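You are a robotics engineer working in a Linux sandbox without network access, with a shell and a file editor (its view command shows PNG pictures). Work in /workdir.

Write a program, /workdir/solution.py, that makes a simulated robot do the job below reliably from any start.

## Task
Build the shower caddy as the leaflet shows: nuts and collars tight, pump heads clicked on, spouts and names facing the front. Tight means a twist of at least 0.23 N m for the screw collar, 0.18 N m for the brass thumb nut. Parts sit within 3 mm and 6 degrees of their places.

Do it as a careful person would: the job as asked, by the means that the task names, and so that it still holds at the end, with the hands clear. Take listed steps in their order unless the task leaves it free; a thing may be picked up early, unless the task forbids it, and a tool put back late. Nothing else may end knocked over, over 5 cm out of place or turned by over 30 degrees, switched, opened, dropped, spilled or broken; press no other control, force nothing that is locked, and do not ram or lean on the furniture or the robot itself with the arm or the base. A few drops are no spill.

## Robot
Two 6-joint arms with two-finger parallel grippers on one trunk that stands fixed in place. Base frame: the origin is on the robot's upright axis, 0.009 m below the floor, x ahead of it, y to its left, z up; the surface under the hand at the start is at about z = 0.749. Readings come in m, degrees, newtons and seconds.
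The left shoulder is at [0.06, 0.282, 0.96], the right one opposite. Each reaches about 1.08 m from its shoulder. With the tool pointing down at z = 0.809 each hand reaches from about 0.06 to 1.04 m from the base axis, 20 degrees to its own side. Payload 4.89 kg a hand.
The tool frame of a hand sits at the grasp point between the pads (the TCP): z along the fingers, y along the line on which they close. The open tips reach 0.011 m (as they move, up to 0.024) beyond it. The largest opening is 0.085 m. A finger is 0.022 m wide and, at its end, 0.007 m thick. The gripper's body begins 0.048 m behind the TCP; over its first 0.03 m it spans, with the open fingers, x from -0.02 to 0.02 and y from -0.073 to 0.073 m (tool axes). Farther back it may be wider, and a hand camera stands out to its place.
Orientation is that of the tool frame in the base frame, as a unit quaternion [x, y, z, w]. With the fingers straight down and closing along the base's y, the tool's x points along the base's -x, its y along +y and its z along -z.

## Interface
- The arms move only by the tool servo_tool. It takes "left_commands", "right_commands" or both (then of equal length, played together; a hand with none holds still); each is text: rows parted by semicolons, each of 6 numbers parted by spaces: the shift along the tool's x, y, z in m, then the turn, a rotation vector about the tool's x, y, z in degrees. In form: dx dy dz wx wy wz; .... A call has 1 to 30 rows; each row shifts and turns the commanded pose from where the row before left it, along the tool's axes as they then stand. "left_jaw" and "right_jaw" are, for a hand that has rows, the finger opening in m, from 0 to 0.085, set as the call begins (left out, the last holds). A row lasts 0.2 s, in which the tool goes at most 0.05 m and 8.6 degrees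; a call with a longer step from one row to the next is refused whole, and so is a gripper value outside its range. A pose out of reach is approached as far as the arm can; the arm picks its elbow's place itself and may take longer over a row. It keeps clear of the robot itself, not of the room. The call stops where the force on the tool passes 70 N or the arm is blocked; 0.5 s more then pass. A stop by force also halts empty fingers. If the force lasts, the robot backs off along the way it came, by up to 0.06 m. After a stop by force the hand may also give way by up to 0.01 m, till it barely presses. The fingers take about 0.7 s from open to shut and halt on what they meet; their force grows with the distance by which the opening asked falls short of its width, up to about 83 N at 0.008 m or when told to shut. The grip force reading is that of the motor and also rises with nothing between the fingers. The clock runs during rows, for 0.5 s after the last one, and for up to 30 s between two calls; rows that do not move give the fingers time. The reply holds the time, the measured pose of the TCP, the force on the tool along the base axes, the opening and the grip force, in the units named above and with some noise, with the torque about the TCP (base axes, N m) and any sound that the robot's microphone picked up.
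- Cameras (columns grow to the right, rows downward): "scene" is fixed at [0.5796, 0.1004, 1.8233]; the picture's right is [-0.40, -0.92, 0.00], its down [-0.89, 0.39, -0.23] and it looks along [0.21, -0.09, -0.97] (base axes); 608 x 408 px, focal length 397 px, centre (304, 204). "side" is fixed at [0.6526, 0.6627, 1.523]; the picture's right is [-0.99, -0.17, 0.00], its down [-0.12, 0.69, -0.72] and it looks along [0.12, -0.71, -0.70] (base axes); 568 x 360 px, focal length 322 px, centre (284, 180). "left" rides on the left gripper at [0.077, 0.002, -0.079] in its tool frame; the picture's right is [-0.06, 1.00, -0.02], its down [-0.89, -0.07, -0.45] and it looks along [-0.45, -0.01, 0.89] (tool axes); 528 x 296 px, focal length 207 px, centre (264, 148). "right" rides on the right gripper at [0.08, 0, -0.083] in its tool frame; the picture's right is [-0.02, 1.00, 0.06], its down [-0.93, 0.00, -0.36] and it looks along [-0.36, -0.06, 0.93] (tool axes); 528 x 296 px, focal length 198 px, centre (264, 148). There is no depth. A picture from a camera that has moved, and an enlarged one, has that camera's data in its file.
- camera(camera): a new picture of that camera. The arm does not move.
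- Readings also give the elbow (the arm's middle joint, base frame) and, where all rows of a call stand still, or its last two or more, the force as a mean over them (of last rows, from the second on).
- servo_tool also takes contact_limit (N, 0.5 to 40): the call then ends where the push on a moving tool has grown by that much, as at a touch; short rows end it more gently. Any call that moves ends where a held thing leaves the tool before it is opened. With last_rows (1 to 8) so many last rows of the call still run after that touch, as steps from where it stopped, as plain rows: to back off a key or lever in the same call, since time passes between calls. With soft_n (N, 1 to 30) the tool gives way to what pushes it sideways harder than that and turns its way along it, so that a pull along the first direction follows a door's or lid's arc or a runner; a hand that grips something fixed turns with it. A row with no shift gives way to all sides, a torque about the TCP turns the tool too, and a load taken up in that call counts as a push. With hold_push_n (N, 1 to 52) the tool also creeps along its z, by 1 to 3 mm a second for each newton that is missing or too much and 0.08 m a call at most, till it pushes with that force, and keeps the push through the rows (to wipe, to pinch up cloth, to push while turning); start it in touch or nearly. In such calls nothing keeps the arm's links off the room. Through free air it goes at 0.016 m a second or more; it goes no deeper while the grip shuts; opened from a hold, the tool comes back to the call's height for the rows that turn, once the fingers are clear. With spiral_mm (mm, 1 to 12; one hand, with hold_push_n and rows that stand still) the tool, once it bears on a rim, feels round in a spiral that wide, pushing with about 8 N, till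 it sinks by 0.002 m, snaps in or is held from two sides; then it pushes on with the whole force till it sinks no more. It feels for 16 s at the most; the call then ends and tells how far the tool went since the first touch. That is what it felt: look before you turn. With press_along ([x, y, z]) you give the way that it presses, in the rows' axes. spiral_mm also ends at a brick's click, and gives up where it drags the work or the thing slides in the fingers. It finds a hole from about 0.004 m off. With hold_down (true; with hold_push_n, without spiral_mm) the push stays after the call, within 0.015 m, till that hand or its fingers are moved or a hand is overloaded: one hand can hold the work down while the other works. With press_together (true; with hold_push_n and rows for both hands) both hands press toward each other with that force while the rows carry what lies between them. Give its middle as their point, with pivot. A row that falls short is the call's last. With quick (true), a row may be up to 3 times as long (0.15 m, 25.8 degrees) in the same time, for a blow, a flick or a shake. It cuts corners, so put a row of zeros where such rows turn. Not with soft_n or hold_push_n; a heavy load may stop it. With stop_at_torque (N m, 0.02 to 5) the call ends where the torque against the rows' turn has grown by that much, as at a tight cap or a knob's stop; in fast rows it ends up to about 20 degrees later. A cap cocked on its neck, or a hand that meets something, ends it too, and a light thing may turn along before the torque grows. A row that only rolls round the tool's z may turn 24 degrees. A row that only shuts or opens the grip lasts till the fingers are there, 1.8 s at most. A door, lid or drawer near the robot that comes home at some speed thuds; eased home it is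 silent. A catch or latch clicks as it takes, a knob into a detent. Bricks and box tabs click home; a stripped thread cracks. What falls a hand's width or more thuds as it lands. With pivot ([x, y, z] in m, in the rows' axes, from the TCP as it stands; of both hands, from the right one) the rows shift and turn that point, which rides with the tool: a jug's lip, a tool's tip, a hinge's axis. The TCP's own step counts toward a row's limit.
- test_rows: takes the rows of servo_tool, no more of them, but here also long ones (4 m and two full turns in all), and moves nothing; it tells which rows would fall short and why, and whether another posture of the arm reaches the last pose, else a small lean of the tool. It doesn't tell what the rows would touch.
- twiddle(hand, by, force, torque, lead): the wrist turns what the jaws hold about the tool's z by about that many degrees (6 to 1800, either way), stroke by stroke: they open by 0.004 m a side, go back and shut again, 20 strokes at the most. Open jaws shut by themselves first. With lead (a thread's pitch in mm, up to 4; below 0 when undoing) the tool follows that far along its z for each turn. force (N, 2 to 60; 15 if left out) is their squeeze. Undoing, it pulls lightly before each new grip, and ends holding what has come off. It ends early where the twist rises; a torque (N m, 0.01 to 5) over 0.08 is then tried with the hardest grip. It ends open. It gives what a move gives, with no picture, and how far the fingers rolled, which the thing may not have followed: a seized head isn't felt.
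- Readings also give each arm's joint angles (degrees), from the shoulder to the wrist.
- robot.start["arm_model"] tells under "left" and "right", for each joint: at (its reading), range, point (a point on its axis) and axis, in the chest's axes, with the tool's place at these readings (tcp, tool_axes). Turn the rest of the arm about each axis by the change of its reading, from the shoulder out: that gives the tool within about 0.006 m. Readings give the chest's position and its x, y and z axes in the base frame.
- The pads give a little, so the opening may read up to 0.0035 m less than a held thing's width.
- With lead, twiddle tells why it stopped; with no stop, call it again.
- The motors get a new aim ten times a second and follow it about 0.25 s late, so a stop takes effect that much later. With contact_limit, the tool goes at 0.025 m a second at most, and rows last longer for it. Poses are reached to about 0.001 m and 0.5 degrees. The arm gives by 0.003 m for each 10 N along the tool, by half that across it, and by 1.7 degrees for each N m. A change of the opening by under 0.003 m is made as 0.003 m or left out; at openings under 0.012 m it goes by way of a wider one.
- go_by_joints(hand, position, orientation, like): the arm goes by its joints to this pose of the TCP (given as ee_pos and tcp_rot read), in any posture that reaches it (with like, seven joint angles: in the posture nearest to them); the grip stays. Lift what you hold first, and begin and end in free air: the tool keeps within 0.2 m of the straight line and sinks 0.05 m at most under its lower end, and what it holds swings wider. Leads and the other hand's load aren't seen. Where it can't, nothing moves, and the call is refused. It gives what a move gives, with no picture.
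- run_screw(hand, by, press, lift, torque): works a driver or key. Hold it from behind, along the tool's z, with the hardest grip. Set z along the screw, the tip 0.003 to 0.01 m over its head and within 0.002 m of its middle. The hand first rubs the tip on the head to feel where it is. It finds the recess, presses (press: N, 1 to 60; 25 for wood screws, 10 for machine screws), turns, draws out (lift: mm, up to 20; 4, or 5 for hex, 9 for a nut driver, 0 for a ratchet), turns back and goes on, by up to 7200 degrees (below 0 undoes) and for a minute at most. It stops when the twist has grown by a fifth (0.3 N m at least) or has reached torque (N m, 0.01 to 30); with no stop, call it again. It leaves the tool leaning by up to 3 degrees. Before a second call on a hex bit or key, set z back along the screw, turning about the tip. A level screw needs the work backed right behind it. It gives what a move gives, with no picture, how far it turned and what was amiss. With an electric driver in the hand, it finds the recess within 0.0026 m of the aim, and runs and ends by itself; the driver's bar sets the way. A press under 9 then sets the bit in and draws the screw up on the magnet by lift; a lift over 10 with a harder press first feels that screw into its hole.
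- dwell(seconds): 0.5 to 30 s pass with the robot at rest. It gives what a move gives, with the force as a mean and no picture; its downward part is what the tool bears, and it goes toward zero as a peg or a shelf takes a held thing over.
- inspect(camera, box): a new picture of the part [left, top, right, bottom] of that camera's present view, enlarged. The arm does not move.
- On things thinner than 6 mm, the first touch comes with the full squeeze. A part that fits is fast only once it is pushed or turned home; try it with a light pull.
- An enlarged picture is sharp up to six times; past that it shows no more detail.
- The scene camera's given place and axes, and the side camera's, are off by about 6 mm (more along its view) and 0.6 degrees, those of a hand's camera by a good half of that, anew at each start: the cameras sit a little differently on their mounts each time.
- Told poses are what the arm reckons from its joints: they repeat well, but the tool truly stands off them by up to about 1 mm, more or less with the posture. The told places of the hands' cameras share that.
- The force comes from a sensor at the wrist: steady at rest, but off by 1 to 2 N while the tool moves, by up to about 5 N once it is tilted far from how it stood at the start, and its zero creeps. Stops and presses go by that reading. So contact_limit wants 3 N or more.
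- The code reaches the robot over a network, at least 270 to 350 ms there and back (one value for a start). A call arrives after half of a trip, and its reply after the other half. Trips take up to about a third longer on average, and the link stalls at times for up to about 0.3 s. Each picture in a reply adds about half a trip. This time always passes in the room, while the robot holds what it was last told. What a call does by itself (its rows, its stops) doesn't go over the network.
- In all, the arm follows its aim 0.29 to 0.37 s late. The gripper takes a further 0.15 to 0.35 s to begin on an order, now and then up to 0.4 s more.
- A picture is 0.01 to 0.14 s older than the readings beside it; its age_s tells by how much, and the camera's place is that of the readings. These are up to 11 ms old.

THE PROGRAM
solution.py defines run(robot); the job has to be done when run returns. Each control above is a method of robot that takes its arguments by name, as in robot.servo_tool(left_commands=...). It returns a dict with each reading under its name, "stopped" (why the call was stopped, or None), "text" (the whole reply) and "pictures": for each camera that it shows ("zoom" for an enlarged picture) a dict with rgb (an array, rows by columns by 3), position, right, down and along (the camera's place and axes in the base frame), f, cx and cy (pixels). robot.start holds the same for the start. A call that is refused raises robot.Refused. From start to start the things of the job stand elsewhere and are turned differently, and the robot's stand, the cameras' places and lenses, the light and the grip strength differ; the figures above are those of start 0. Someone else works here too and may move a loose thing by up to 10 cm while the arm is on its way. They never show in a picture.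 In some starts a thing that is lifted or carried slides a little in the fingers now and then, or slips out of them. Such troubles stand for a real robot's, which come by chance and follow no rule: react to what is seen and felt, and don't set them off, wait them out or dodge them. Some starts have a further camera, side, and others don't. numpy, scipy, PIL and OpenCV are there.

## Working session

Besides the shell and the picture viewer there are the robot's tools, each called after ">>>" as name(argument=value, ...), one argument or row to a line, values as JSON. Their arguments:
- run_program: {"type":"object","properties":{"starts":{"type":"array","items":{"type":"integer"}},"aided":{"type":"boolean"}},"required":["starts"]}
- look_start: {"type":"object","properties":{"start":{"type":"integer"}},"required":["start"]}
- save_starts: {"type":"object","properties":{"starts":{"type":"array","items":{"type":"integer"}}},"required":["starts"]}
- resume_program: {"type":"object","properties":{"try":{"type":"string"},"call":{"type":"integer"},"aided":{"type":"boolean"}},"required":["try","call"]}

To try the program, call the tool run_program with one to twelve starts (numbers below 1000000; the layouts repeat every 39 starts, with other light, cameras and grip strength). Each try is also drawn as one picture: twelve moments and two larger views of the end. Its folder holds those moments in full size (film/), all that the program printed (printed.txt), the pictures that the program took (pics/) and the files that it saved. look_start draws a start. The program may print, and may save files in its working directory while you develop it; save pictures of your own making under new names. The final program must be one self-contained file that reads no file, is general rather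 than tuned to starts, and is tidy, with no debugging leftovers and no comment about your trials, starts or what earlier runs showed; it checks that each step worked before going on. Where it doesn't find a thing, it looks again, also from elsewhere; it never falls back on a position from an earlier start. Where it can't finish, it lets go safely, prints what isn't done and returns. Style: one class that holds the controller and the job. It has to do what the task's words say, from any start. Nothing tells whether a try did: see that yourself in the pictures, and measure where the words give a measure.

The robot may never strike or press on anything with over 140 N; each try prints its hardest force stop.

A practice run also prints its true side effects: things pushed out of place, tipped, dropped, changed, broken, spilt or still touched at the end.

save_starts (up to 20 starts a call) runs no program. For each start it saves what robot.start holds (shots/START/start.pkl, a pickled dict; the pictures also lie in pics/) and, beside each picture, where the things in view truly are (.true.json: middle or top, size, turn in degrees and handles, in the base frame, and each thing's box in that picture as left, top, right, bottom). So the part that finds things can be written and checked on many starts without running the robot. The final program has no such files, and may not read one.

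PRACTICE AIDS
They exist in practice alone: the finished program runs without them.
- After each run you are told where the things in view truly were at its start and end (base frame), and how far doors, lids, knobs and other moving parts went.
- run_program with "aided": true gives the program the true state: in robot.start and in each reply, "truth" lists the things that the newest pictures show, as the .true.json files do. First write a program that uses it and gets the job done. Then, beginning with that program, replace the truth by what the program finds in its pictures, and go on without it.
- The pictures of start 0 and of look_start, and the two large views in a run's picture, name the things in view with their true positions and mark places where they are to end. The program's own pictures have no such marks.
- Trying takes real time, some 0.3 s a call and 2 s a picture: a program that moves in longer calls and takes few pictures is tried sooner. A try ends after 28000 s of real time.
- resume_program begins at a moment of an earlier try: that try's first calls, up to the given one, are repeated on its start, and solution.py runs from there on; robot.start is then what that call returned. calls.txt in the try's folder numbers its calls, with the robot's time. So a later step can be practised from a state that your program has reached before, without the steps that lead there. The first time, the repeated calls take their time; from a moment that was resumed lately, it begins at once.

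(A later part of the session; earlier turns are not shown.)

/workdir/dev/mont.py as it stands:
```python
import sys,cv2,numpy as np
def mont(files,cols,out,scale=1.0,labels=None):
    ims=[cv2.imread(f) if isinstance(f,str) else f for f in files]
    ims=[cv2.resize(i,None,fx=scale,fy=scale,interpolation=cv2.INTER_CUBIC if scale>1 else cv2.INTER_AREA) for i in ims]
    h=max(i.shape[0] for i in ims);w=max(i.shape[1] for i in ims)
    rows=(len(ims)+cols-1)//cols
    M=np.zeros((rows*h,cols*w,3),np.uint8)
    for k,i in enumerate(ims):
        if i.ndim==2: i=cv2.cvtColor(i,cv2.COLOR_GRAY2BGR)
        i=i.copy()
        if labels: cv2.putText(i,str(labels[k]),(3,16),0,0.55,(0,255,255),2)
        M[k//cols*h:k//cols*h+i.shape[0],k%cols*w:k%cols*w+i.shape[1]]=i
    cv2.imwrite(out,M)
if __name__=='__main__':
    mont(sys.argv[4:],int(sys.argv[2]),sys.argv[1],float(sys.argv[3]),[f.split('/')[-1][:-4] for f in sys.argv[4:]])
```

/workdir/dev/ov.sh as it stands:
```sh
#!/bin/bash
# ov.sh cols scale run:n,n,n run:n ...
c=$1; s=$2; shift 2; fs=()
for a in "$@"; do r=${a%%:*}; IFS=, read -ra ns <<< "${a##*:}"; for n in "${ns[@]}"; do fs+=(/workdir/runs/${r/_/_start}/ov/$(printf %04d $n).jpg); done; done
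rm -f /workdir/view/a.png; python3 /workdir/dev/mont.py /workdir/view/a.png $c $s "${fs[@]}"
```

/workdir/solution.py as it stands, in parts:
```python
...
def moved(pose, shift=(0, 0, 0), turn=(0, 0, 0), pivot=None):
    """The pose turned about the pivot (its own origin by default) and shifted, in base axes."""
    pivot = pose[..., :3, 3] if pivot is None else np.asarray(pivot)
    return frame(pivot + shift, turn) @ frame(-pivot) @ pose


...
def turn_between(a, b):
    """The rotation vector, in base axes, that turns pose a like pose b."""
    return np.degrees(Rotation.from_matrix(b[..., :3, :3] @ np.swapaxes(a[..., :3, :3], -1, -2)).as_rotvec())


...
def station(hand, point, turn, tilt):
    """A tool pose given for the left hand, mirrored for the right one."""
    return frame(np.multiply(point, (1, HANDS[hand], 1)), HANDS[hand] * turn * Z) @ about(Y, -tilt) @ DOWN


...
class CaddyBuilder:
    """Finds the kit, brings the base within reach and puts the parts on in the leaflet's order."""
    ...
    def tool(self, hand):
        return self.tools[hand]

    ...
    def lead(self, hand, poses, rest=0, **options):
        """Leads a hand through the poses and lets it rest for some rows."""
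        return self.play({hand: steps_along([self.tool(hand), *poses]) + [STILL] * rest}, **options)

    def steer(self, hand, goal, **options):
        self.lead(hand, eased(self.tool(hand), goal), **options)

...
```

```bash
cd /workdir && sed -n '/STEP collar/,$p' runs/014_start1/log.txt | cut -c1-220 | head -120
```

```text
 297.3 #135 == STEP collar None [-70.   28.  127.6] real 346 cpu 33
 297.3 #135 HOVER collar dark [735.2 389.2 731.7] h0.7 t0.0 left tilt -10 closing 100 150 at [0. 0. 8.] cost 9
 304.4 #136   . r 26 [ 417.5 -598.9 1095.1] F [ 0.7  0.  -0.2] T 0.0 0.09 0.0 gap 21.2 0 e110 s-47
 310.6 #137   . l 24 left_=0.0449 [733.4 389.  799.4] F [0.8 0.1 0.2] T -0.02 0.11 0.01 gap 44.7 0 e100 s2
 310.6 #138 fit collar dark 0.64 [735.  389.4 731.9] h0.7 t0.0 moved [-0.2  0.2  0.2] [-0. -0. -0.]
 312.9 #139   . l 4 [731.6 388.4 778.8] F [0.7 0.1 0.2] T -0.01 0.12 0.03 gap 44.7 0 e101 s2
 315.1 #140   . l 6 conta=6 [731.5 389.1 758.7] F [0.9 0.2 0.4] T -0.01 0.13 0.02 gap 44.7 0 e101 s2
 315.1 #140 feel False [-0.3  0.3  0. ]
 317.8 #141   . l 1 left_=0.0249 [731.5 389.1 758.7] F [0.7 0.  0.3] T 0.01 0.11 0.03 gap 31.5 89 e101 s2
 322.4 #142   . l 18 [867.9  47.9 933. ] F [ 0.6  0.8 -0.3] T -0.11 0.09 0.0 gap 31.5 89 e42 s-3
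 322.4 #143 grip collar 0.69 foot [ 0.2  0.2 -0.4] [-0.  -0.4 -0. ]
 322.4 #143 fit pump light 0.68 [870.   45.7 757.1] h-79.3 t0.4 moved [0.3 0.3 0. ] [-0.6  0.5  0.1]
 324.2 #144   . l 1 [867.2  46.8 925.8] F [0.5 0.1 0.1] T -0.02 0.07 0.03 gap 31.5 89 e41 s-3
 324.2 #144 steer [ 0.2  0.2 -0.2] [0.1 0.2 0. ]
 327.2 #145   . l 11 conta=4 [867.4  46.9 895. ] F [1.2 0.2 0.7] T -0.03 0.2 0.0 gap 31.5 89 e44 s-3 stopped in row 11 (left hand): the force on the tool changed by as much as was asked
 327.2 #145 feel True [ 0.4  0.3 10.8]
 328.8 #146   . l 3 [866.7  46.7 932.9] F [ 0.5 -0.3  0.2] T 0.05 0.08 -0.01 gap 31.5 89 e41 s-3
 328.8 #146 steer [-0.7 -0.2 -0.1] [0. 0. 0.]
 328.8 #147 grip collar 0.70 foot [ 0.1 -0.  -0.4] [ 0.  -0.5 -0. ]
 328.8 #147 fit pump light 0.68 [870.5  45.4 757.1] h-79.2 t0.6 moved [ 0.2 -0.3  0. ] [-0.  -0.2  0.1]
 330.5 #148   . l 1 [867.9  45.4 926. ] F [0.4 0.2 0.3] T -0.02 0.08 0.01 gap 31.5 89 e41 s-3
 330.5 #148 steer [ 0.  -0.7  0.3] [-0.1 -0.2  0.1]
 333.4 #149   . l 11 conta=4 [868.7  46.1 895.1] F [0.8 0.2 0.2] T -0.04 0.13 0.03 gap 31.5 89 e43 s-3 stopped in row 10 (left hand): the force on the tool changed by as much as was asked
 333.4 #149 feel True [ 0.8 -0.  11.2]
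 351.0 #150   . l 3 hold_=8 spira=2 [867.9  46.9 893.4] F [ 1.1 -1.1  7.9] T -0.05 0.16 0.01 gap 31.5 89 e44 s-4 the left tool went since the first touch: [-0.001, 0.0011, -0.0009]
 352.6 #151   . l 3 [868.1  47.2 928.7] F [ 0.2  0.3 -0.2] T -0.04 0.03 -0.01 gap 31.5 89 e40 s-3
 352.6 #151 steer [ 0.2  0.3 -4. ] [0.3 0.4 1. ]
 352.6 #152 grip collar 0.70 foot [ 0.2 -0.1 -0.3] [0.  0.1 0. ]
 352.6 #152 fit pump light 0.66 [870.4  46.4 757.1] h-79.1 t0.6 moved [0.1 0.7 0. ] [0.3 0.1 0.1]
 354.3 #153   . l 1 [866.9  47.5 925.2] F [0.2 0.8 0.4] T -0.1 0.05 -0.01 gap 31.5 90 e41 s-3
 354.3 #153 steer [-1.1  0.3 -0.3] [-0.1 -0.  -0.1]
 357.2 #154   . l 11 conta=4 [868.6  46.6 895.7] F [0.6 0.7 1.1] T -0.1 0.11 0.0 gap 31.5 89 e43 s-3 stopped in row 10 (left hand): the force on the tool changed by as much as was asked
 357.2 #154 feel True [ 0.6 -0.6 12. ]
 374.8 #155   . l 3 hold_=8 spira=3 [867.4  46.2 893.5] F [2.2 0.3 8.3] T -0.03 0.17 -0.01 gap 31.5 89 e44 s-4 the left tool went since the first touch: [-0.0012, -0.0005, -0.001]
 376.5 #156   . l 3 [866.5  46.3 927.6] F [ 0.2  0.5 -0.1] T -0.08 0.07 -0.02 gap 31.5 89 e42 s-3
 376.5 #156 steer [-0.9  0.1 -4.9] [-0.1  0.1  1. ]
 376.5 #157 grip collar 0.68 foot [ 0.2 -0.  -0.2] [-0.   0.3 -0. ]
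 376.5 #157 fit pump light 0.68 [869.8  45.5 757.2] h-79.2 t0.7 moved [-0.8 -0.6  0.1] [-0.3 -0.1 -0.1]
 378.2 #158   . l 1 [867.9  45.2 925.7] F [0.5 0.3 0.1] T -0.04 0.08 0.01 gap 31.5 88 e41 s-3
 378.2 #158 steer [ 0.4 -1.1  0.4] [ 0.2  0.  -0.1]
 381.2 #159   . l 11 conta=4 [867.5  47.3 894.6] F [0.5 0.5 0.6] T -0.08 0.1 -0.01 gap 31.3 89 e44 s-3 stopped in row 10 (left hand): the force on the tool changed by as much as was asked
 381.2 #159 feel True [-0.   1.  11.1]
 399.7 #160   . l 3 hold_=8 spira=4 [868.   47.3 886.1] F [-0.1  1.2  8.4] T -0.03 0.02 -0.03 gap 31.3 89 e45 s-2 the left tool went since the first touch: [0.0006, 0.0002, -0.0003]
 401.7 #161   . l 1 left_=0.0403 [867.9  47.4 886.2] F [0.4 0.3 0. ] T -0.05 0.06 0.0 gap 39.9 0 e45 s-2
 403.4 #162   . l 3 [868.3  47.1 920.1] F [0.6 0.4 0.4] T -0.05 0.11 -0.02 gap 39.9 0 e42 s-3
 403.4 #163 fit collar dark 0.51 [870.   46.3 858.9] h-79.2 t0.0 moved [0.2 0.8 0.2] [-0.   0.   0.1]
 403.4 #163 SCREW left tilt 0 arc 300
 410.7 #164   . l 28 left_=0.0389 [870.2  45.3 908.4] F [0.3 0.7 0.4] T -0.09 0.06 0.02 gap 39.9 0 e19 s167
 410.7 #165 fit collar dark 0.50 [870.5  46.5 859. ] h-79.2 t0.0 moved [0.5 0.2 0.1] [ 0. -0.  0.]
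 412.8 #166   . l 3 [870.9  46.5 896.6] F [-0.1  0.6  0.9] T -0.09 0.0 0.0 gap 39.9 0 e22 s167
 414.6 #167   . l 4 conta=8 [870.5  46.8 883.5] F [0.  0.3 0.5] T -0.05 0.02 0.01 gap 39.9 0 e23 s167
 414.6 #167 feel False [-0.   0.3 -0.6]
 419.4 #168   . l 16 stop_=0.12 left_=0.0274 [870.1  46.2 881.4] F [0.8 0.3 3.3] T -0.02 0.0 0.02 gap 31.5 52 e24 s-133
 423.8 #169   . l 15 quick=1 left_=0.0389 [870.7  47.5 879.9] F [0.5 0.3 0.2] T -0.04 0.09 0.0 gap 38.4 0 e24 s167
 428.8 #170   . l 16 stop_=0.12 left_=0.0274 [869.3  46.7 877.4] F [ 0.7 -0.1  3.3] T 0.0 -0.03 0.02 gap 31.5 50 e25 s-133
 433.4 #171   . l 16 quick=1 left_=0.0389 [870.3  46.7 878.3] F [-0.3  0.4  0.3] T -0.04 -0.02 -0.02 gap 38.4 0 e24 s167
 438.4 #172   . l 16 stop_=0.12 left_=0.0274 [870.7  46.6 875.9] F [-0.2  0.   1.4] T 0.0 -0.08 0.01 gap 31.5 57 e25 s-102 stopped in row 16 (left hand): the torque grew by the amount asked; the commanded pose is now the
 440.4 #173   . l 1 left_=0 [870.6  46.5 876.2] F [ 0.1 -0.1  0.5] T 0.01 0.04 -0.02 gap 31.5 90 e25 s-98
 442.0 #174   . l 9 stop_=0.17 [870.7  46.5 876.2] F [0.2 0.4 0.3] T -0.05 0.03 -0.01 gap 31.5 90 e25 s-102 stopped in row 4 (left hand): the torque grew by the amount asked; the commanded pose is now the measured one
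 443.4 #175   . l 7 stop_=0.36 [870.6  46.5 876.2] F [-0.3  0.5 -0.1] T -0.07 -0.02 0.01 gap 31.5 89 e25 s-103 stopped in row 3 (left hand): the torque grew by the amount asked; the commanded pose is now the measured one
 445.0 #176   . l 1 left_=0.0405 [870.6  46.5 876.2] F [-0.2  0.3  0.2] T -0.05 -0.01 0.01 gap 40.3 0 e25 s-103
 446.6 #177   . l 3 [870.8  46.4 906.3] F [0.1 0.5 0.1] T -0.07 0.04 -0.03 gap 40.3 0 e20 s-103
 446.6 #178 fit collar dark 0.57 [871.3  47.2 852.9] h-79.2 t0.0 moved [0.8 0.6 0.1] [ 0. -0.  0.]
 446.6 #178 == STEP collar None [  0.   28.  127.6] real 622 cpu 34
 446.6 #178 HOVER collar dark [752.1 318.1 731.6] h1.4 t0.0 left tilt -20 closing 90 150 at [0. 0. 8.] cost 14
 453.6 #179   . l 26 left_=0.0449 [747.1 318.1 798.9] F [1.3 0.4 0.5] T -0.05 0.21 0.02 gap 45.1 0 e104 s-2
 453.6 #180 fit collar dark 0.71 [752.2 318.5 731.8] h1.4 t0.0 moved [0.1 0.4 0.2] [ 0.  -0.   0.1]
 455.8 #181   . l 4 [746.1 317.8 779.5] F [1.2 0.2 0.2] T -0.04 0.17 0.05 gap 45.1 0 e104 s-1
 458.0 #182   . l 6 conta=6 [746.7 318.6 759.7] F [1.  0.5 0.4] T -0.06 0.17 0.01 gap 45.1 0 e104 s-1
 458.0 #182 feel False [-0.   0.3  0.3]
 460.4 #183   . l 1 left_=0.0249 [746.6 318.5 759.7] F [0.7 0.5 0.4] T -0.06 0.13 0.01 gap 31.5 89 e104 s-1
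 465.1 #184   . l 18 [875.3 -21.5 933.2] F [0.8 0.5 0.7] T -0.05 0.16 0.01 gap 31.5 88 e43 s1
 465.1 #185 grip collar 0.74 foot [ 0.2  0.1 -0.5] [-0.  -0.8 -0. ]
 465.1 #185 fit pump light 0.57 [884.3 -22.4 757.1] h-79.2 t0.8 moved [2.7 0.6 0. ] [-0.5 -0.2  0.1]
 466.8 #186   . l 1 [879.4 -20.5 926.6] F [0.8 0.5 0.4] T -0.06 0.12 0.01 gap 31.5 89 e42 s1
 466.8 #186 steer [-0.2  0.3 -0.4] [-0.1 -0.   0. ]
 469.7 #187   . l 11 conta=4 [879.2 -20.8 896.8] F [0.9 1.  0. ] T -0.14 0.13 -0.05 gap 31.5 89 e44 s1 stopped in row 10 (left hand): the force on the tool changed by as much as was asked
 469.7 #187 feel True [-0.4  0.  11.6]
 471.4 #188   . l 3 [879.2 -20.7 933. ] F [0.9 0.7 0.1] T -0.09 0.12 -0.03 gap 31.5 89 e41 s1
 471.4 #188 steer [ 0.   0.1 -1. ] [0. 0. 0.]
 471.4 #189 grip collar 0.72 foot [ 0.2  0.  -0.4] [-0.  -0.2 -0. ]
 471.4 #189 fit pump light 0.57 [885.5 -22.3 757.2] h-79.0 t0.6 moved [ 1.4 -0.   0. ] [0.1 0.2 0.1]
 473.1 #190   . l 1 [881.3 -21.4 926.6] F [0.7 1.  0.7] T -0.12 0.12 -0.02 gap 31.5 88 e40 s1
 473.1 #190 steer [ 0.1 -0.5 -0.1] [ 0.3 -0.1  0. ]
 475.9 #191   . l 11 conta=4 [881.1 -21.5 896.1] F [1.2 0.3 0.8] T -0.07 0.18 0.0 gap 31.5 89 e43 s1 stopped in row 10 (left hand): the force on the tool changed by as much as was asked
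 475.9 #191 feel True [-0.1 -0.6 11.2]
 493.6 #192   . l 3 hold_=8 spira=2 [880.3 -21.6 894.4] F [1.7 0.  7.3] T -0.06 0.08 0.01 gap 31.5 90 e43 s2 the left tool went since the first touch: [-0.001, 0.0002, -0.0013]
 495.1 #193   . l 3 [879.8 -21.4 927.9] F [ 0.9  0.4 -0.1] T -0.05 0.13 -0.01 gap 31.5 89 e41 s1
 495.1 #193 steer [-0.5  0.2 -5.8] [-0.2  0.2 -0.6]
 495.1 #194 grip collar 0.71 foot [ 0.4 -0.1 -0.4] [ 0.   0.3 -0. ]
 495.1 #194 fit pump light 0.54 [885.2 -22.4 757.2] h-79.0 t1.0 moved [-0.8 -0.1  0. ] [-0.1 -0.4  0. ]
 496.9 #195   . l 1 [880.7 -21.2 925.9] F [0.7 0.4 0.3] T -0.06 0.11 0.01 gap 31.5 89 e41 s0
 496.9 #195 steer [-0.6 -0.1 -0.6] [-0.   0.2 -0.3]
 499.7 #196   . l 11 conta=4 [881.7 -21.3 896.2] F [0.7 0.8 0.6] T -0.13 0.12 0.0 gap 31.5 89 e43 s0 stopped in row 10 (left hand): the force on the tool changed by as much as was asked
 499.7 #196 feel True [ 0.4 -0.2 11.6]
 517.5 #197   . l 3 hold_=8 spira=3 [882.7 -20.3 894.4] F [-0.3 -0.4  7.9] T -0.14 0.21 -0.02 gap 31.5 89 e43 s1 the left tool went since the first touch: [0.0011, 0.001, -0.0009]
 519.1 #198   . l 3 [883.2 -20.2 928.3] F [0.5 0.5 0.2] T -0.06 0.1 -0.01 gap 31.5 89 e40 s0
 519.1 #198 steer [ 0.5  0.1 -5.2] [ 0.   0.1 -0.7]
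 519.1 #199 grip collar 0.70 foot [ 0.3 -0.  -0.3] [0.  0.3 0. ]
 519.1 #199 fit pump light 0.54 [886.7 -21.8 757.2] h-79.1 t0.9 moved [1.6 0.6 0. ] [ 0.1  0.1 -0.1]
 520.9 #200   . l 1 [881.9 -20.5 925.8] F [1.  0.3 0. ] T -0.05 0.15 0.02 gap 31.5 89 e41 s0
 520.9 #200 steer [-1.2  0.  -0.4] [ 0.2 -0.  -0. ]
 523.0 #201   . l 11 conta=4 [883.  -21.2 912.1] F [0.3 0.7 1.2] T -0.09 0.08 -0.01 gap 31.5 89 e42 s1 stopped in row 6 (left hand): the force on the tool changed by as much as was asked
 523.0 #201 feel True [-0.1 -0.7 27.7]
 526.6 #202   . l 3 hold_=8 spira=4 [882.5 -20.8 896.7] F [0.7 0.6 2.3] T -0.06 0.2 0.02 gap 31.5 89 e44 s0 the left tool went since the first touch: [-0.0003, 0.0001, -0.014] stopped in row 3 (left hand): it sank and be
 528.2 #203   . l 3 [882.3 -20.9 932.5] F [ 0.6  0.6 -0.4] T -0.09 0.07 -0.02 gap 31.5 89 e41 s0
 528.2 #203 steer [-0.2 -0.1 -0.7] [0. 0. 0.]
 528.2 #203 !!! insert RuntimeError('the collar does not go in')
 532.8 #204   . l 18 [749.4 318.8 768.2] F [0.9 0.7 0.3] T -0.09 0.13 0.02 gap 31.5 89 e103 s-1
 532.8 #205 grip collar 0.72 foot [ 0.5 -0.  -0.5] [-0.   0.3  0. ]
 534.5 #206   . l 1 [748.2 318.5 762.1] F [0.8 0.4 0. ] T -0.06 0.12 0.02 gap 31.5 89 e104 s-1
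 534.5 #206 steer [-0.7 -0.1 -0.1] [ 0.  -0.1  0. ]
 536.2 #207   . l 3 conta=3 [749.3 318.6 759.8] F [1.1 0.  0.4] T -0.02 0.15 0.05 gap 31.5 89 e103 s-1 stopped in row 3 (left hand): the force on the tool changed by as much as was asked
 536.2 #207 feel True [ 0.4 -0.   3.1]
 537.8 #208   . l 1 left_=0.0405 [749.3 318.5 759.8] F [1.1 0.4 0.4] T -0.06 0.19 0.04 gap 40.3 0 e103 s-1
 539.4 #209   . l 3 [749.  318.4 799.9] F [ 1.2  0.5 -0.1] T -0.07 0.16 0.0 gap 40.3 0 e103 s-1
 541.0 #210   . l 1 left_=0.0493 [749.1 318.4 800. ] F [ 1.3  0.4 -0.1] T -0.07 0.18 0.0 gap 49.1 0 e103 s-1
 542.6 #211   . l 3 [749.1 318.4 829.1] F [ 0.9  0.8 -0.4] T -0.1 0.12 -0.02 gap 49.1 0 e103 s-1
 547.0 #212   . l 17 left_=0.085 right=0.085 [ 660.5  169.8 1080.8] F [-0.2  0.1  0. ] T -0.01 0.0 0.0 gap 85.3 0 e67 s10
 554.9 #221   . l 16 left_=0.085 right=0.085 [ 420.3  599.9 1098.6] F [ 0.   0.1 -0.3] T -0.02 -0.01 -0.01 gap 85.3 0 e109 s-46
```

```bash
cd /workdir && dev/ov.sh 2 1 014_1:143,163,185,199
```

```text
(no output)
```

View /workdir/view/a.png

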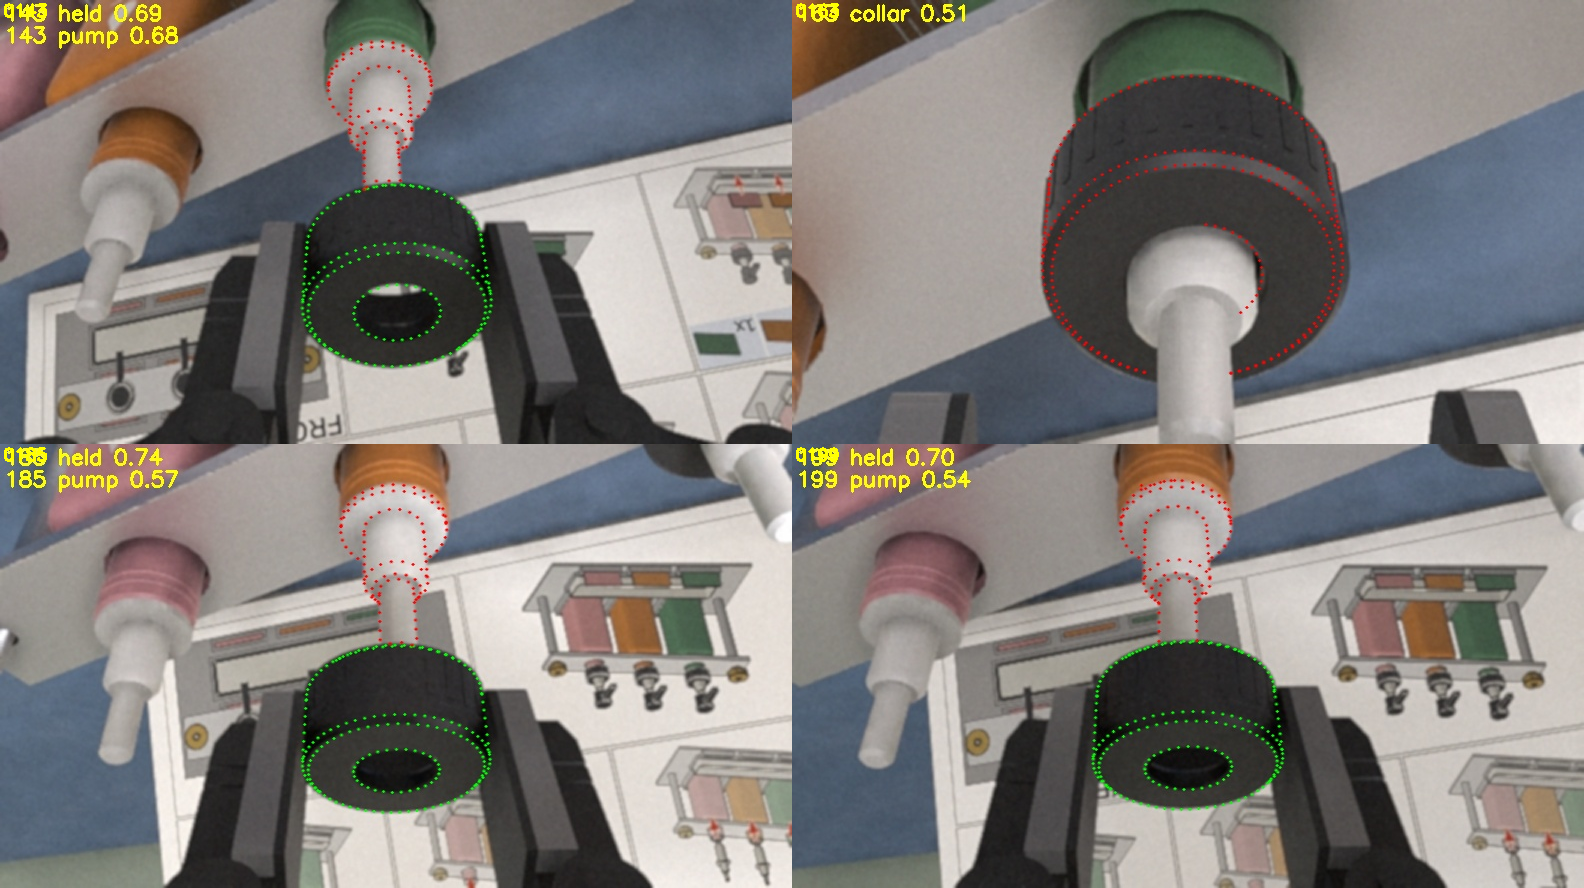

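```bash
cd /workdir && sed -n '/STEP collar/,$p' runs/014_start2/log.txt | grep -v "   \. " | cut -c1-170 | grep -v steer | head -70; echo; sed -n '/STEP plate/,$p' runs/014_start6/log.txt | cut -c1-220 | head -16; echo;  sed -n '/STEP pump/,$p' runs/014_start5/log.txt | grep -v "   \. "| cut -c1-170 | head -8
```

```text
 256.9 #129 == STEP collar None [-70.   28.  127.6] real 301 cpu 32
 256.9 #129 HOVER collar dark [659.6 309.9 733.5] h-2.4 t0.0 left tilt -5 closing 90 160 at [0.  0.  7.7] cost 7
 270.4 #132 fit collar dark 0.60 [659.4 309.8 733.6] h-2.4 t0.0 moved [-0.2 -0.2  0.2] [-0. -0. -0.]
 274.5 #134 feel False [0.1 0.6 0. ]
 281.0 #137 grip collar 0.73 foot [-0.2  0.1 -0.4] [ 0.  -0.7 -0. ]
 281.0 #137 fit pump light 0.72 [863.9  83.8 758.5] h-81.2 t0.7 moved [-0.2 -0.9  0. ] [-0.3  0.2  0. ]
 285.8 #139 feel False [-0.2  0.5  0.8]
 288.8 #142 fit collar dark 0.72 [861.5  83.9 857. ] h-81.5 t0.0 moved [-2.4  0.1  0.2] [-0.   0.  -0.3]
 288.8 #142 SCREW left tilt 0 arc 300
 295.9 #144 fit collar dark 0.69 [864.1  83.4 857.3] h-81.3 t0.0 moved [ 2.5 -0.5  0.3] [-0.  -0.   0.2]
 299.6 #146 feel False [-0.6  0.6  0.2]
 329.8 #157 fit collar dark 0.70 [861.5  83.6 851.2] h-81.2 t0.0 moved [-2.6  0.2  0.3] [0.  0.  0.3]
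 329.8 #157 == STEP collar None [  0.   28.  127.6] real 402 cpu 33
 329.8 #157 HOVER collar dark [752.5 270.8 733.5] h-1.8 t0.0 left tilt -15 closing 90 150 at [0.  0.  7.7] cost 12
 334.7 #159 fit collar dark 0.64 [752.3 270.7 733.7] h-1.7 t0.0 moved [-0.2 -0.2  0.2] [ 0.  -0.   0.1]
 338.8 #161 feel False [ 0.5  0.3 -0. ]
 345.2 #164 grip collar 0.76 foot [ 0.1 -0.1 -0.4] [ 0.  -0.3 -0. ]
 345.2 #164 fit pump light 0.66 [874.9  16.4 758.5] h-81.2 t0.6 moved [ 0.3 -1.4  0. ] [-0.6  0.1 -0.1]
 349.7 #166 feel True [ 0.4  0.2 10. ]
 351.2 #168 grip collar 0.74 foot [ 0.3  0.  -0.4] [ 0. -0.  0.]
 351.2 #168 fit pump light 0.68 [875.6  16.2 758.5] h-81.3 t0.7 moved [ 0.5 -0.2  0. ] [ 0.  -0.1 -0.1]
 355.9 #170 feel True [ 0.6 -0.7 11. ]
 374.9 #173 grip collar 0.73 foot [ 0.4  0.1 -0.3] [ 0.   0.4 -0. ]
 374.9 #173 fit pump light 0.65 [876.5  16.  758.5] h-81.3 t1.0 moved [ 0.6 -0.1  0. ] [-0.1 -0.3  0. ]
 378.7 #175 feel True [ 1.   0.6 27. ]
 383.8 #178 grip collar 0.73 foot [ 0.3 -0.  -0.3] [0.  0.2 0. ]
 383.8 #178 fit pump light 0.68 [876.   16.  758.5] h-81.2 t0.8 moved [-0.3 -0.  -0. ] [0.  0.2 0.1]
 388.2 #180 feel True [ 0.1  0.1 11.8]
 407.3 #182 !!! insert RuntimeError('the collar does not go in')
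 411.0 #184 grip collar 0.78 foot [ 0.5 -0.  -0.5] [-0.   0.5  0. ]
 414.4 #186 feel True [-0.2 -0.1  2.9]
 432.9 #204 LOOK s=0.9626 z=734.0 missing [] ['name 0.42']
 432.9 #204 == STEP collar None [  0.   28.  127.6] real 601 cpu 34
 432.9 #204 HOVER collar dark [752.3 270.9 733.7] h-62.1 t0.4 left tilt -15 closing 150 150 at [0.  0.  7.7] cost 12
 442.0 #206 fit collar dark 0.68 [754.4 270.7 733.9] h-62.3 t0.4 moved [ 2.1 -0.3  0.2] [-0.  -0.  -0.2]
 446.4 #208 feel False [ 0.3 -0.6 -1. ]
 452.8 #211 grip collar 0.77 foot [ 0.5 -0.1 -0.4] [ 0.  -0.3  0. ]
 452.8 #211 fit pump light 0.68 [874.8  16.2 758.4] h-81.2 t0.9 moved [-1.3  0.1 -0. ] [ 0.1 -0.1 -0. ]
 457.9 #213 feel True [-0.8  0.8  1.1]
 460.9 #216 fit collar dark 0.77 [871.4  17.6 857. ] h-81.0 t0.1 moved [-3.5  1.4  0.3] [ 0.  -0.   0.2]
 460.9 #216 !!! insert RuntimeError('the collar sits askew')
 471.0 #219 END real 632 cpu 35

 187.8 #96 == STEP plate None [  0.  28. 106.] real 232 cpu 29
 187.8 #96 HOVER plate light [750.1 -32.5 755.5] h86.5 t0.0 right tilt -30 closing 90 270 at [0.  0.  3.5] cost 25
 195.1 #97   . l 28 [ 421.1  599.9 1100.2] F [ 0.4 -0.6  0.5] T 0.09 0.06 0.0 gap 30.7 0 e109 s-46
 201.2 #98   . r 23 right=0.0554 [749.9 -35.1 915.8] F [ 0.   0.1 -0.7] T -0.02 0.02 -0.04 gap 55.0 0 e77 s-74
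 201.2 #99 fit plate light 0.95 [749.7 -33.7 755.4] h86.6 t0.1 moved [-0.4 -1.2 -0.1] [-0.   0.   0.1]
 203.9 #100   . r 6 [749.9 -36.8 801.8] F [-0.1 -0.1 -0.3] T -0.05 0.01 -0.02 gap 55.0 0 e81 s-74
 206.1 #101   . r 6 conta=6 [749.2 -36.6 780.8] F [ 0.5 -0.1 -1.1] T 0.04 0.09 0.02 gap 55.0 0 e81 s-74
 206.1 #101 feel False [-0.3  0.4 -0.3]
 208.5 #102   . r 1 right=0.0334 [749.1 -36.6 781. ] F [ 0.7 -0.3 -0.6] T 0.02 0.1 0.02 gap 41.3 91 e81 s-74
 211.7 #103   . r 12 [909.3 -43.7 911.3] F [ 0.4  0.4 -1.2] T -0.04 0.06 0.01 gap 33.9 0 e30 s-79 stopped in row 12 (right hand): the held thing left the tool; the commanded pose is now the measured one
 211.7 #103 !!! insert RuntimeError('stopped in row 12 (right hand): the held thing left the tool; the commanded pose is now the measured one')
 213.3 #104   . r 1 right=0.0429 [909.2 -43.6 911.4] F [ 0.3  1.  -1.3] T -0.09 0.07 0.01 gap 42.9 0 e30 s-79
 214.9 #105   . r 3 [908.9 -43.5 941. ] F [ 0.   0.2 -0.6] T -0.04 0.02 -0.04 gap 42.9 0 e27 s-79
 220.3 #106   . l 18 left_=0.085 right=0.085 [ 659.9  170.2 1080.1] F [0.  0.2 1.1] T -0.06 -0.02 0.01 gap 85.1 0 e67 s10
 228.2 #115   . l 16 left_=0.085 right=0.085 [ 420.1  599.3 1100.4] F [-0.2  0.7  0.5] T -0.09 -0.03 -0.01 gap 85.1 0 e109 s-46
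 241.2 #120   . l 16 left_=0.085 right=0.085 [ 661.4  170.8 1080.9] F [0.1 0.1 0.1] T -0.03 0.03 0.0 gap 85.1 0 e67 s10

 196.7 #102 == STEP pump None [-70.   28.   25.5] real 228 cpu 28
 196.7 #102 HOVER pump light [955.2 -81.2 744.2] h0.3 t1.0 left tilt -45 closing 60 170 at [  0.    0.  123.5] cost 23
 201.6 #104 fit pump light 0.70 [955.2 -81.4 744.1] h0.3 t0.4 moved [ 0.8 -0.5 -0.1] [ 0.2  0.6 -0.1]
 206.0 #106 feel False [-0.1  0.9 -0.4]
 212.7 #109 grip pump 0.45 foot [ 0.1 -0.1  0. ] [ 0.   0.1 -0. ]
 212.7 #109 !!! fit RuntimeError('the bottle is not where it should be')
 212.7 #109 fit bottle green 0.00 [892.5 210.4 739.5] h-86.8 t0.0 moved [0. 0. 0.] [0. 0. 0.]
 216.7 #111 grip pump 0.67 foot [ 0.5  0.2 -0.4] [-0.1  0.3  0.1]
```

```bash
cd /workdir && for k in 1 2 5 6; do echo == $k; sed '/STEP pump/,$d' runs/014_start$k/log.txt | grep "HOVER\|feel True\|spira\|BASE" | cut -c1-200; done
```

```text
== 1
  22.8 #32 BASE [852.9 -26.5 731.7] h-79.0 t0.0 -> None
  22.8 #32 HOVER tray light [634.4  64.4 731.8] h91.2 t0.0 right tilt 0 closing 90 270 at [ 0.   0.  15.9] cost 3
  71.3 #41 feel True [-0.1  0.9  7. ]
  76.3 #45 feel True [ 0.2 -0.5  6.7]
  93.9 #46   . r 3 hold_=8 spira=2 [828.7 -33.  774. ] F [-3.4 -4.5  7.2] T -0.01 -0.07 0.36 gap 35.7 46 e45 s-82 the right tool went since the first touch: [-0.0003, -0.0012, -0.0041]
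  97.6 #49 HOVER bottle green [887.9 196.  731.6] h12.3 t0.1 left tilt -5 closing 60 150 at [  0.    0.  112.5] cost 5
 128.7 #59 feel True [-0.1 -0.1  2.3]
 132.0 #62 HOVER bottle orange [973.2 316.2 731.6] h59.9 t0.1 left tilt -15 closing 50 140 at [  0.    0.  112.5] cost 9
 156.5 #74 HOVER bottle pink [844.7 292.5 731.8] h11.6 t0.0 left tilt -25 closing 50 140 at [  0.    0.  112.5] cost 15
 181.0 #86 HOVER plate light [722.8  28.  743.6] h94.0 t0.0 left tilt -25 closing 270 90 at [0.  0.  3.5] cost 17
== 2
  22.9 #32 BASE [846.   13.5 734. ] h-81.1 t0.0 -> None
  22.9 #32 HOVER tray light [727.7  34.3 734. ] h90.1 t0.0 left tilt 0 closing 270 90 at [ 0.   0.  15.4] cost 2
  69.5 #41 feel True [ 0.3 -0.2  1.9]
  72.4 #44 HOVER bottle green [953.7 302.4 733.9] h22.0 t0.0 left tilt -10 closing 70 160 at [  0.    0.  108.8] cost 5
  93.2 #53 feel True [0.1 0.4 2.5]
  96.0 #56 HOVER bottle orange [845.1 361.6 733.8] h13.2 t0.0 left tilt -10 closing 60 150 at [  0.    0.  108.8] cost 6
 116.5 #65 feel True [ 0.7 -0.3  1.9]
 119.5 #68 HOVER bottle pink [875.8 251.2 734. ] h3.8 t0.0 left tilt -20 closing 60 150 at [  0.    0.  108.8] cost 10
 139.8 #77 feel True [-0.9 -0.4  2.3]
 142.9 #80 HOVER plate light [652.9  53.3 745.8] h77.8 t0.0 left tilt -20 closing 270 90 at [0.  0.  3.4] cost 13
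== 5
  25.3 #32 BASE [888.2 150.7 732.9] h-93.1 t0.0 -> ('[860.  120.  732.9] h-79.1 t0.0', np.True_)
  25.3 #32 HOVER base light [888.2 150.7 732.9] h-93.1 t0.0 left tilt -5 closing 180 180 at [-37.9  30.3  14.1] cost 3
  72.5 #42 BASE [865.3 131.8 732.9] h-85.5 t0.0 -> None
  72.5 #42 HOVER tray light [655.  125.6 732.7] h104.3 t0.0 left tilt 0 closing 270 90 at [ 0.   0.  17.3] cost 3
  92.7 #51 feel True [0.3 0.1 2.1]
  95.9 #54 HOVER bottle green [621.  556.4 732.7] h1.8 t0.0 left tilt 0 closing 100 190 at [  0.    0.  122.5] cost 1
 119.6 #63 feel True [-0.1  0.   2.3]
 122.9 #66 HOVER bottle orange [845.4 510.6 733.1] h52.8 t0.1 left tilt -5 closing 70 160 at [  0.    0.  122.5] cost 4
 144.4 #75 feel True [ 0.  -0.2  2.6]
 147.7 #78 HOVER bottle pink [860.4 429.1 733.2] h22.2 t0.1 left tilt -15 closing 80 170 at [  0.    0.  122.5] cost 8
 169.0 #87 feel True [-0.1 -0.4  2.8]
 172.1 #90 HOVER plate light [728.6 146.3 744.7] h99.6 t0.0 left tilt -10 closing 270 90 at [0.  0.  3.8] cost 12
 193.8 #99 feel True [ 0.5 -0.   1.9]
== 6
  22.7 #32 BASE [907.8 -37.8 743.6] h-89.6 t0.0 -> ('[876.  -40.  743.6] h-90.0 t0.0', np.True_)
  22.7 #32 HOVER base light [907.8 -37.8 743.6] h-89.6 t0.0 right tilt -15 closing 180 180 at [34.5 27.6 12.8] cost 9
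  70.6 #42 BASE [881.6 -40.5 743.5] h-91.6 t0.0 -> None
  70.6 #42 HOVER tray light [668.1  -4.2 743.7] h106.9 t0.0 right tilt -5 closing 90 270 at [ 0.   0.  15.8] cost 6
  90.0 #51 feel True [-0.2 -0.   2.3]
  93.2 #54 HOVER bottle green [807.8 480.4 743.5] h56.8 t0.0 left tilt -20 closing 60 150 at [  0.    0.  111.5] cost 10
 123.6 #64 feel True [-0.1  0.2  2.6]
 126.8 #67 HOVER bottle orange [808.3 321.5 743.3] h85.3 t0.0 left tilt -25 closing 340 160 at [  0.    0.  111.5] cost 13
 147.6 #76 feel True [ 0.2 -0.1  1.8]
 150.8 #79 HOVER bottle pink [665.6 428.8 743.9] h-4.0 t0.0 left tilt -35 closing 140 140 at [  0.    0.  111.5] cost 18
 173.4 #88 feel True [-0.6 -0.6 12.6]
 178.2 #92 feel True [ 0.4 -0.5 14. ]
 184.6 #93   . l 3 hold_=8 spira=2 [ 902.1 -106.4  879.9] F [1.  1.3 2.2] T -0.09 0.13 -0.18 gap 22.4 58 e42 s-14 the left tool went since the first touch: [0.0, -0.0013, -0.0095] stopped in row 3 (le
 187.8 #96 HOVER plate light [750.1 -32.5 755.5] h86.5 t0.0 right tilt -30 closing 90 270 at [0.  0.  3.5] cost 25
```

```bash
cd /workdir && cat src/*.py > solution.py && cat >> solution.py <<'EOF'
def run(robot):
    np.set_printoptions(precision=2, suppress=True, linewidth=200)
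    c = CaddyBuilder(robot); h='left'; log=open('log.txt','w')
    c.steer(h, station(h,(850,50,960),-20,15))
    def go(tag, d, n=1, rest=0, **k):
        a=c.tool(h); c.lead(h, [moved(a, np.array(d)*(i+1)/n) for i in range(n)], rest, **k); go.cmd=go.cmd+np.array(d)
        print(tag, np.array(d), 'err', c.tool(h)[:3,3]-go.cmd, turn_between(go.R,c.tool(h)), '%.1f'%c.reading['time_s'], file=log)
    go.cmd=c.tool(h)[:3,3]; go.R=c.tool(h)
    for i in range(2): go('still',(0,0,0))
    for i in range(4): go('tiny',(0.02,0,0))
    for i in range(6): go('0.3',(0.3*(-1)**(i//3),0,0))
    for i in range(4): go('1',(0,1*(-1)**i,0))
    for i in range(6): go('3z',(0,0,3*(-1)**i))
    for i in range(6): go('7z',(0,0,7*(-1)**i))
    for i in range(6): go('20z',(0,0,20*(-1)**i),10)
    for i in range(6): go('20zr',(0,0,20*(-1)**i),10,3)
    for i in range(6): go('20zc',(0,0,20*(-1)**i),10,contact_limit=4)
    for i in range(6): go('6z30',(0,0,6*(-1)**i),30)
EOF
```

```text
(no output)
```

>>> run_program(
  starts=[0],
)

```text
start 0: the program ran to its end; ended at 136 s after 53 calls; force stops 0; side effects: none; picture: runs/015_start0/film.png
truly, at the start (base frame, m): caddy base middle [0.898, -0.05, 0.816], turned -103.0 degrees; green caddy bottle middle [0.801, 0.374, 0.813], turned 141.0 degrees; dip tube pump middle [0.847, -0.282, 0.832], turned -121.0 degrees; green name plate middle [0.738, -0.358, 0.77], turned -71.0 degrees; orange caddy bottle middle [0.825, 0.216, 0.813], turned -49.0 degrees; dip tube pump middle [0.869, -0.334, 0.832], turned 146.0 degrees; orange name plate middle [0.765, -0.439, 0.77], turned -71.0 degrees; pink caddy bottle middle [0.96, 0.333, 0.813], turned -91.0 degrees; dip tube pump middle [0.891, -0.386, 0.832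], turned 96.0 degrees; pink name plate middle [0.711, -0.277, 0.77], turned 109.0 degrees; lock plate middle [0.734, -0.087, 0.764], turned -81.0 degrees; white drip tray middle [0.635, -0.028, 0.758], turned -95.0 degrees; screw collar middle [0.727, 0.182, 0.757], turned -94.0 degrees; pump head middle [0.665, 0.134, 0.759], turned -39.0 degrees; screw collar middle [0.655, -0.388, 0.757], turned -75.0 degrees; pump head middle [0.659, 0.233, 0.759], turned -88.0 degrees
truly, at the end (base frame, m): caddy base middle [0.898, -0.05, 0.816], turned -103.0 degrees; green caddy bottle middle [0.801, 0.374, 0.813], turned 141.0 degrees; dip tube pump middle [0.847, -0.282, 0.832], turned -121.0 degrees; green name plate middle [0.738, -0.358, 0.77], turned -71.0 degrees; orange caddy bottle middle [0.825, 0.216, 0.813], turned -49.0 degrees; dip tube pump middle [0.869, -0.334, 0.832], turned 146.0 degrees; orange name plate middle [0.765, -0.439, 0.77], turned -71.0 degrees; pink caddy bottle middle [0.96, 0.333, 0.813], turned -91.0 degrees; dip tube pump middle [0.891, -0.386, 0.832], turned 96.0 degrees; pink name plate middle [0.711, -0.277, 0.77], turned 109.0 degrees; lock plate middle [0.734, -0.087, 0.764], turned -81.0 degrees; white drip tray middle [0.635, -0.028, 0.758], turned -95.0 degrees; screw collar middle [0.727, 0.182, 0.757], turned -94.0 degrees; pump head middle [0.665, 0.134, 0.759], turned -39.0 degrees; screw collar middle [0.655, -0.388, 0.757], turned -75.0 degrees; pump head middle [0.659, 0.233, 0.759], turned -88.0 degrees
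```

```bash
cd /workdir && cat runs/015_start0/log.txt
```

```text
still [0 0 0] err [-0.2  0.   0.5] [-0.03 -0.11  0.11] 4.1
still [0 0 0] err [-0.2  0.1  0.5] [-0.03 -0.11  0.11] 5.3
tiny [0.02 0.   0.  ] err [-0.22  0.1   0.5 ] [-0.03 -0.11  0.11] 6.5
tiny [0.02 0.   0.  ] err [-0.24  0.1   0.5 ] [-0.03 -0.11  0.11] 7.7
tiny [0.02 0.   0.  ] err [-0.26  0.1   0.5 ] [-0.03 -0.11  0.11] 8.8
tiny [0.02 0.   0.  ] err [-0.28  0.1   0.5 ] [-0.03 -0.11  0.11] 10.0
0.3 [0.3 0.  0. ] err [-0.58  0.1   0.5 ] [-0.03 -0.11  0.11] 11.2
0.3 [0.3 0.  0. ] err [ 0.02 -0.3   0.1 ] [-0.01  0.02  0.13] 12.3
0.3 [0.3 0.  0. ] err [-0.28 -0.3   0.2 ] [-0.03 -0.11  0.11] 13.6
0.3 [-0.3  0.   0. ] err [ 0.02 -0.3   0.2 ] [-0.03 -0.11  0.11] 14.8
0.3 [-0.3  0.   0. ] err [-0.68  0.1   0.6 ] [-0.03 -0.11  0.11] 15.9
0.3 [-0.3  0.   0. ] err [-0.38  0.2   0.3 ] [-0.03 -0.11  0.11] 17.1
1 [0 1 0] err [0.02 0.2  0.4 ] [-0.03 -0.11  0.11] 18.3
1 [ 0 -1  0] err [-0.38  0.    0.5 ] [-0.03 -0.11  0.11] 19.6
1 [0 1 0] err [ 0.22 -0.1   0.4 ] [-0.03 -0.11  0.11] 20.8
1 [ 0 -1  0] err [-0.68  0.    0.5 ] [-0.03 -0.11  0.11] 22.0
3z [0 0 3] err [-0.18  0.    0.5 ] [-0.03 -0.11  0.11] 23.1
3z [ 0  0 -3] err [-0.28  0.1   0.  ] [-0.03 -0.11  0.11] 24.5
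3z [0 0 3] err [-0.28  0.1   0.4 ] [-0.03 -0.11  0.11] 25.6
3z [ 0  0 -3] err [-0.18  0.2   0.1 ] [-0.03 -0.11  0.11] 26.8
3z [0 0 3] err [-0.28  0.1   0.6 ] [-0.03 -0.11  0.11] 28.0
3z [ 0  0 -3] err [-0.08  0.    0.4 ] [-0.03 -0.11  0.11] 29.1
7z [0 0 7] err [-0.28  0.3   0.8 ] [-0.03 -0.11  0.11] 30.3
7z [ 0  0 -7] err [-0.18  0.1   0.7 ] [-0.03 -0.11  0.11] 31.5
7z [0 0 7] err [-0.18  0.4  -0.1 ] [-0.01  0.02  0.13] 32.8
7z [ 0  0 -7] err [0.02 0.3  0.7 ] [-0.03 -0.11  0.11] 33.9
7z [0 0 7] err [-0.28  0.4   0.  ] [-0.01  0.02  0.13] 35.1
7z [ 0  0 -7] err [ 0.02  0.2  -0.1 ] [-0.03 -0.11  0.11] 36.3
20z [ 0  0 20] err [-0.58 -0.7  -0.1 ] [-0.03 -0.11  0.11] 39.2
20z [  0   0 -20] err [-0.38 -0.3   0.2 ] [-0.03 -0.11  0.11] 42.2
20z [ 0  0 20] err [-0.48 -0.1   0.1 ] [-0.03 -0.11  0.11] 45.2
20z [  0   0 -20] err [-0.28 -0.1  -0.4 ] [-0.03 -0.11  0.11] 48.1
20z [ 0  0 20] err [-0.28  0.2  -0.2 ] [-0.03 -0.11  0.11] 51.2
20z [  0   0 -20] err [-0.18  0.1   0.4 ] [-0.03 -0.11  0.11] 54.1
20zr [ 0  0 20] err [-0.48  0.2  -0.8 ] [-0.03 -0.11  0.11] 57.7
20zr [  0   0 -20] err [-0.28  0.6  -0.1 ] [-0.03 -0.11  0.11] 61.2
20zr [ 0  0 20] err [-0.58  0.4  -0.3 ] [-0.03 -0.11  0.11] 64.8
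20zr [  0   0 -20] err [-0.58  0.4   0.6 ] [-0.03 -0.11  0.11] 68.4
20zr [ 0  0 20] err [-0.68  0.3   0.2 ] [-0.03 -0.11  0.11] 72.0
20zr [  0   0 -20] err [-0.08  0.2   0.2 ] [-0.03 -0.11  0.11] 75.6
20zc [ 0  0 20] err [-0.38  0.3  -0.5 ] [-0.03 -0.11  0.11] 78.5
20zc [  0   0 -20] err [-0.38  0.    0.3 ] [-0.03 -0.11  0.11] 81.5
20zc [ 0  0 20] err [-0.38  0.5  -0.4 ] [-0.03 -0.11  0.11] 84.5
20zc [  0   0 -20] err [-0.38  0.5   0.6 ] [-0.03 -0.11  0.11] 87.5
20zc [ 0  0 20] err [-0.68  0.4   0.  ] [-0.03 -0.11  0.11] 90.5
20zc [  0   0 -20] err [-0.38  0.5   0.3 ] [-0.03 -0.11  0.11] 93.5
6z30 [0 0 6] err [ 0.92 -0.2   0.8 ] [-0.03 -0.11  0.11] 100.5
6z30 [ 0  0 -6] err [-0.18 -0.4   0.6 ] [-0.03 -0.11  0.11] 107.5
6z30 [0 0 6] err [ 0.62 -0.8   0.8 ] [-0.03 -0.11  0.11] 114.5
6z30 [ 0  0 -6] err [ 0.12 -0.5   0.7 ] [-0.03 -0.11  0.11] 121.4
6z30 [0 0 6] err [ 0.92 -0.8   0.9 ] [-0.03 -0.11  0.11] 128.4
6z30 [ 0  0 -6] err [ 0.12 -0.3   0.4 ] [-0.03 -0.11  0.11] 135.4
```

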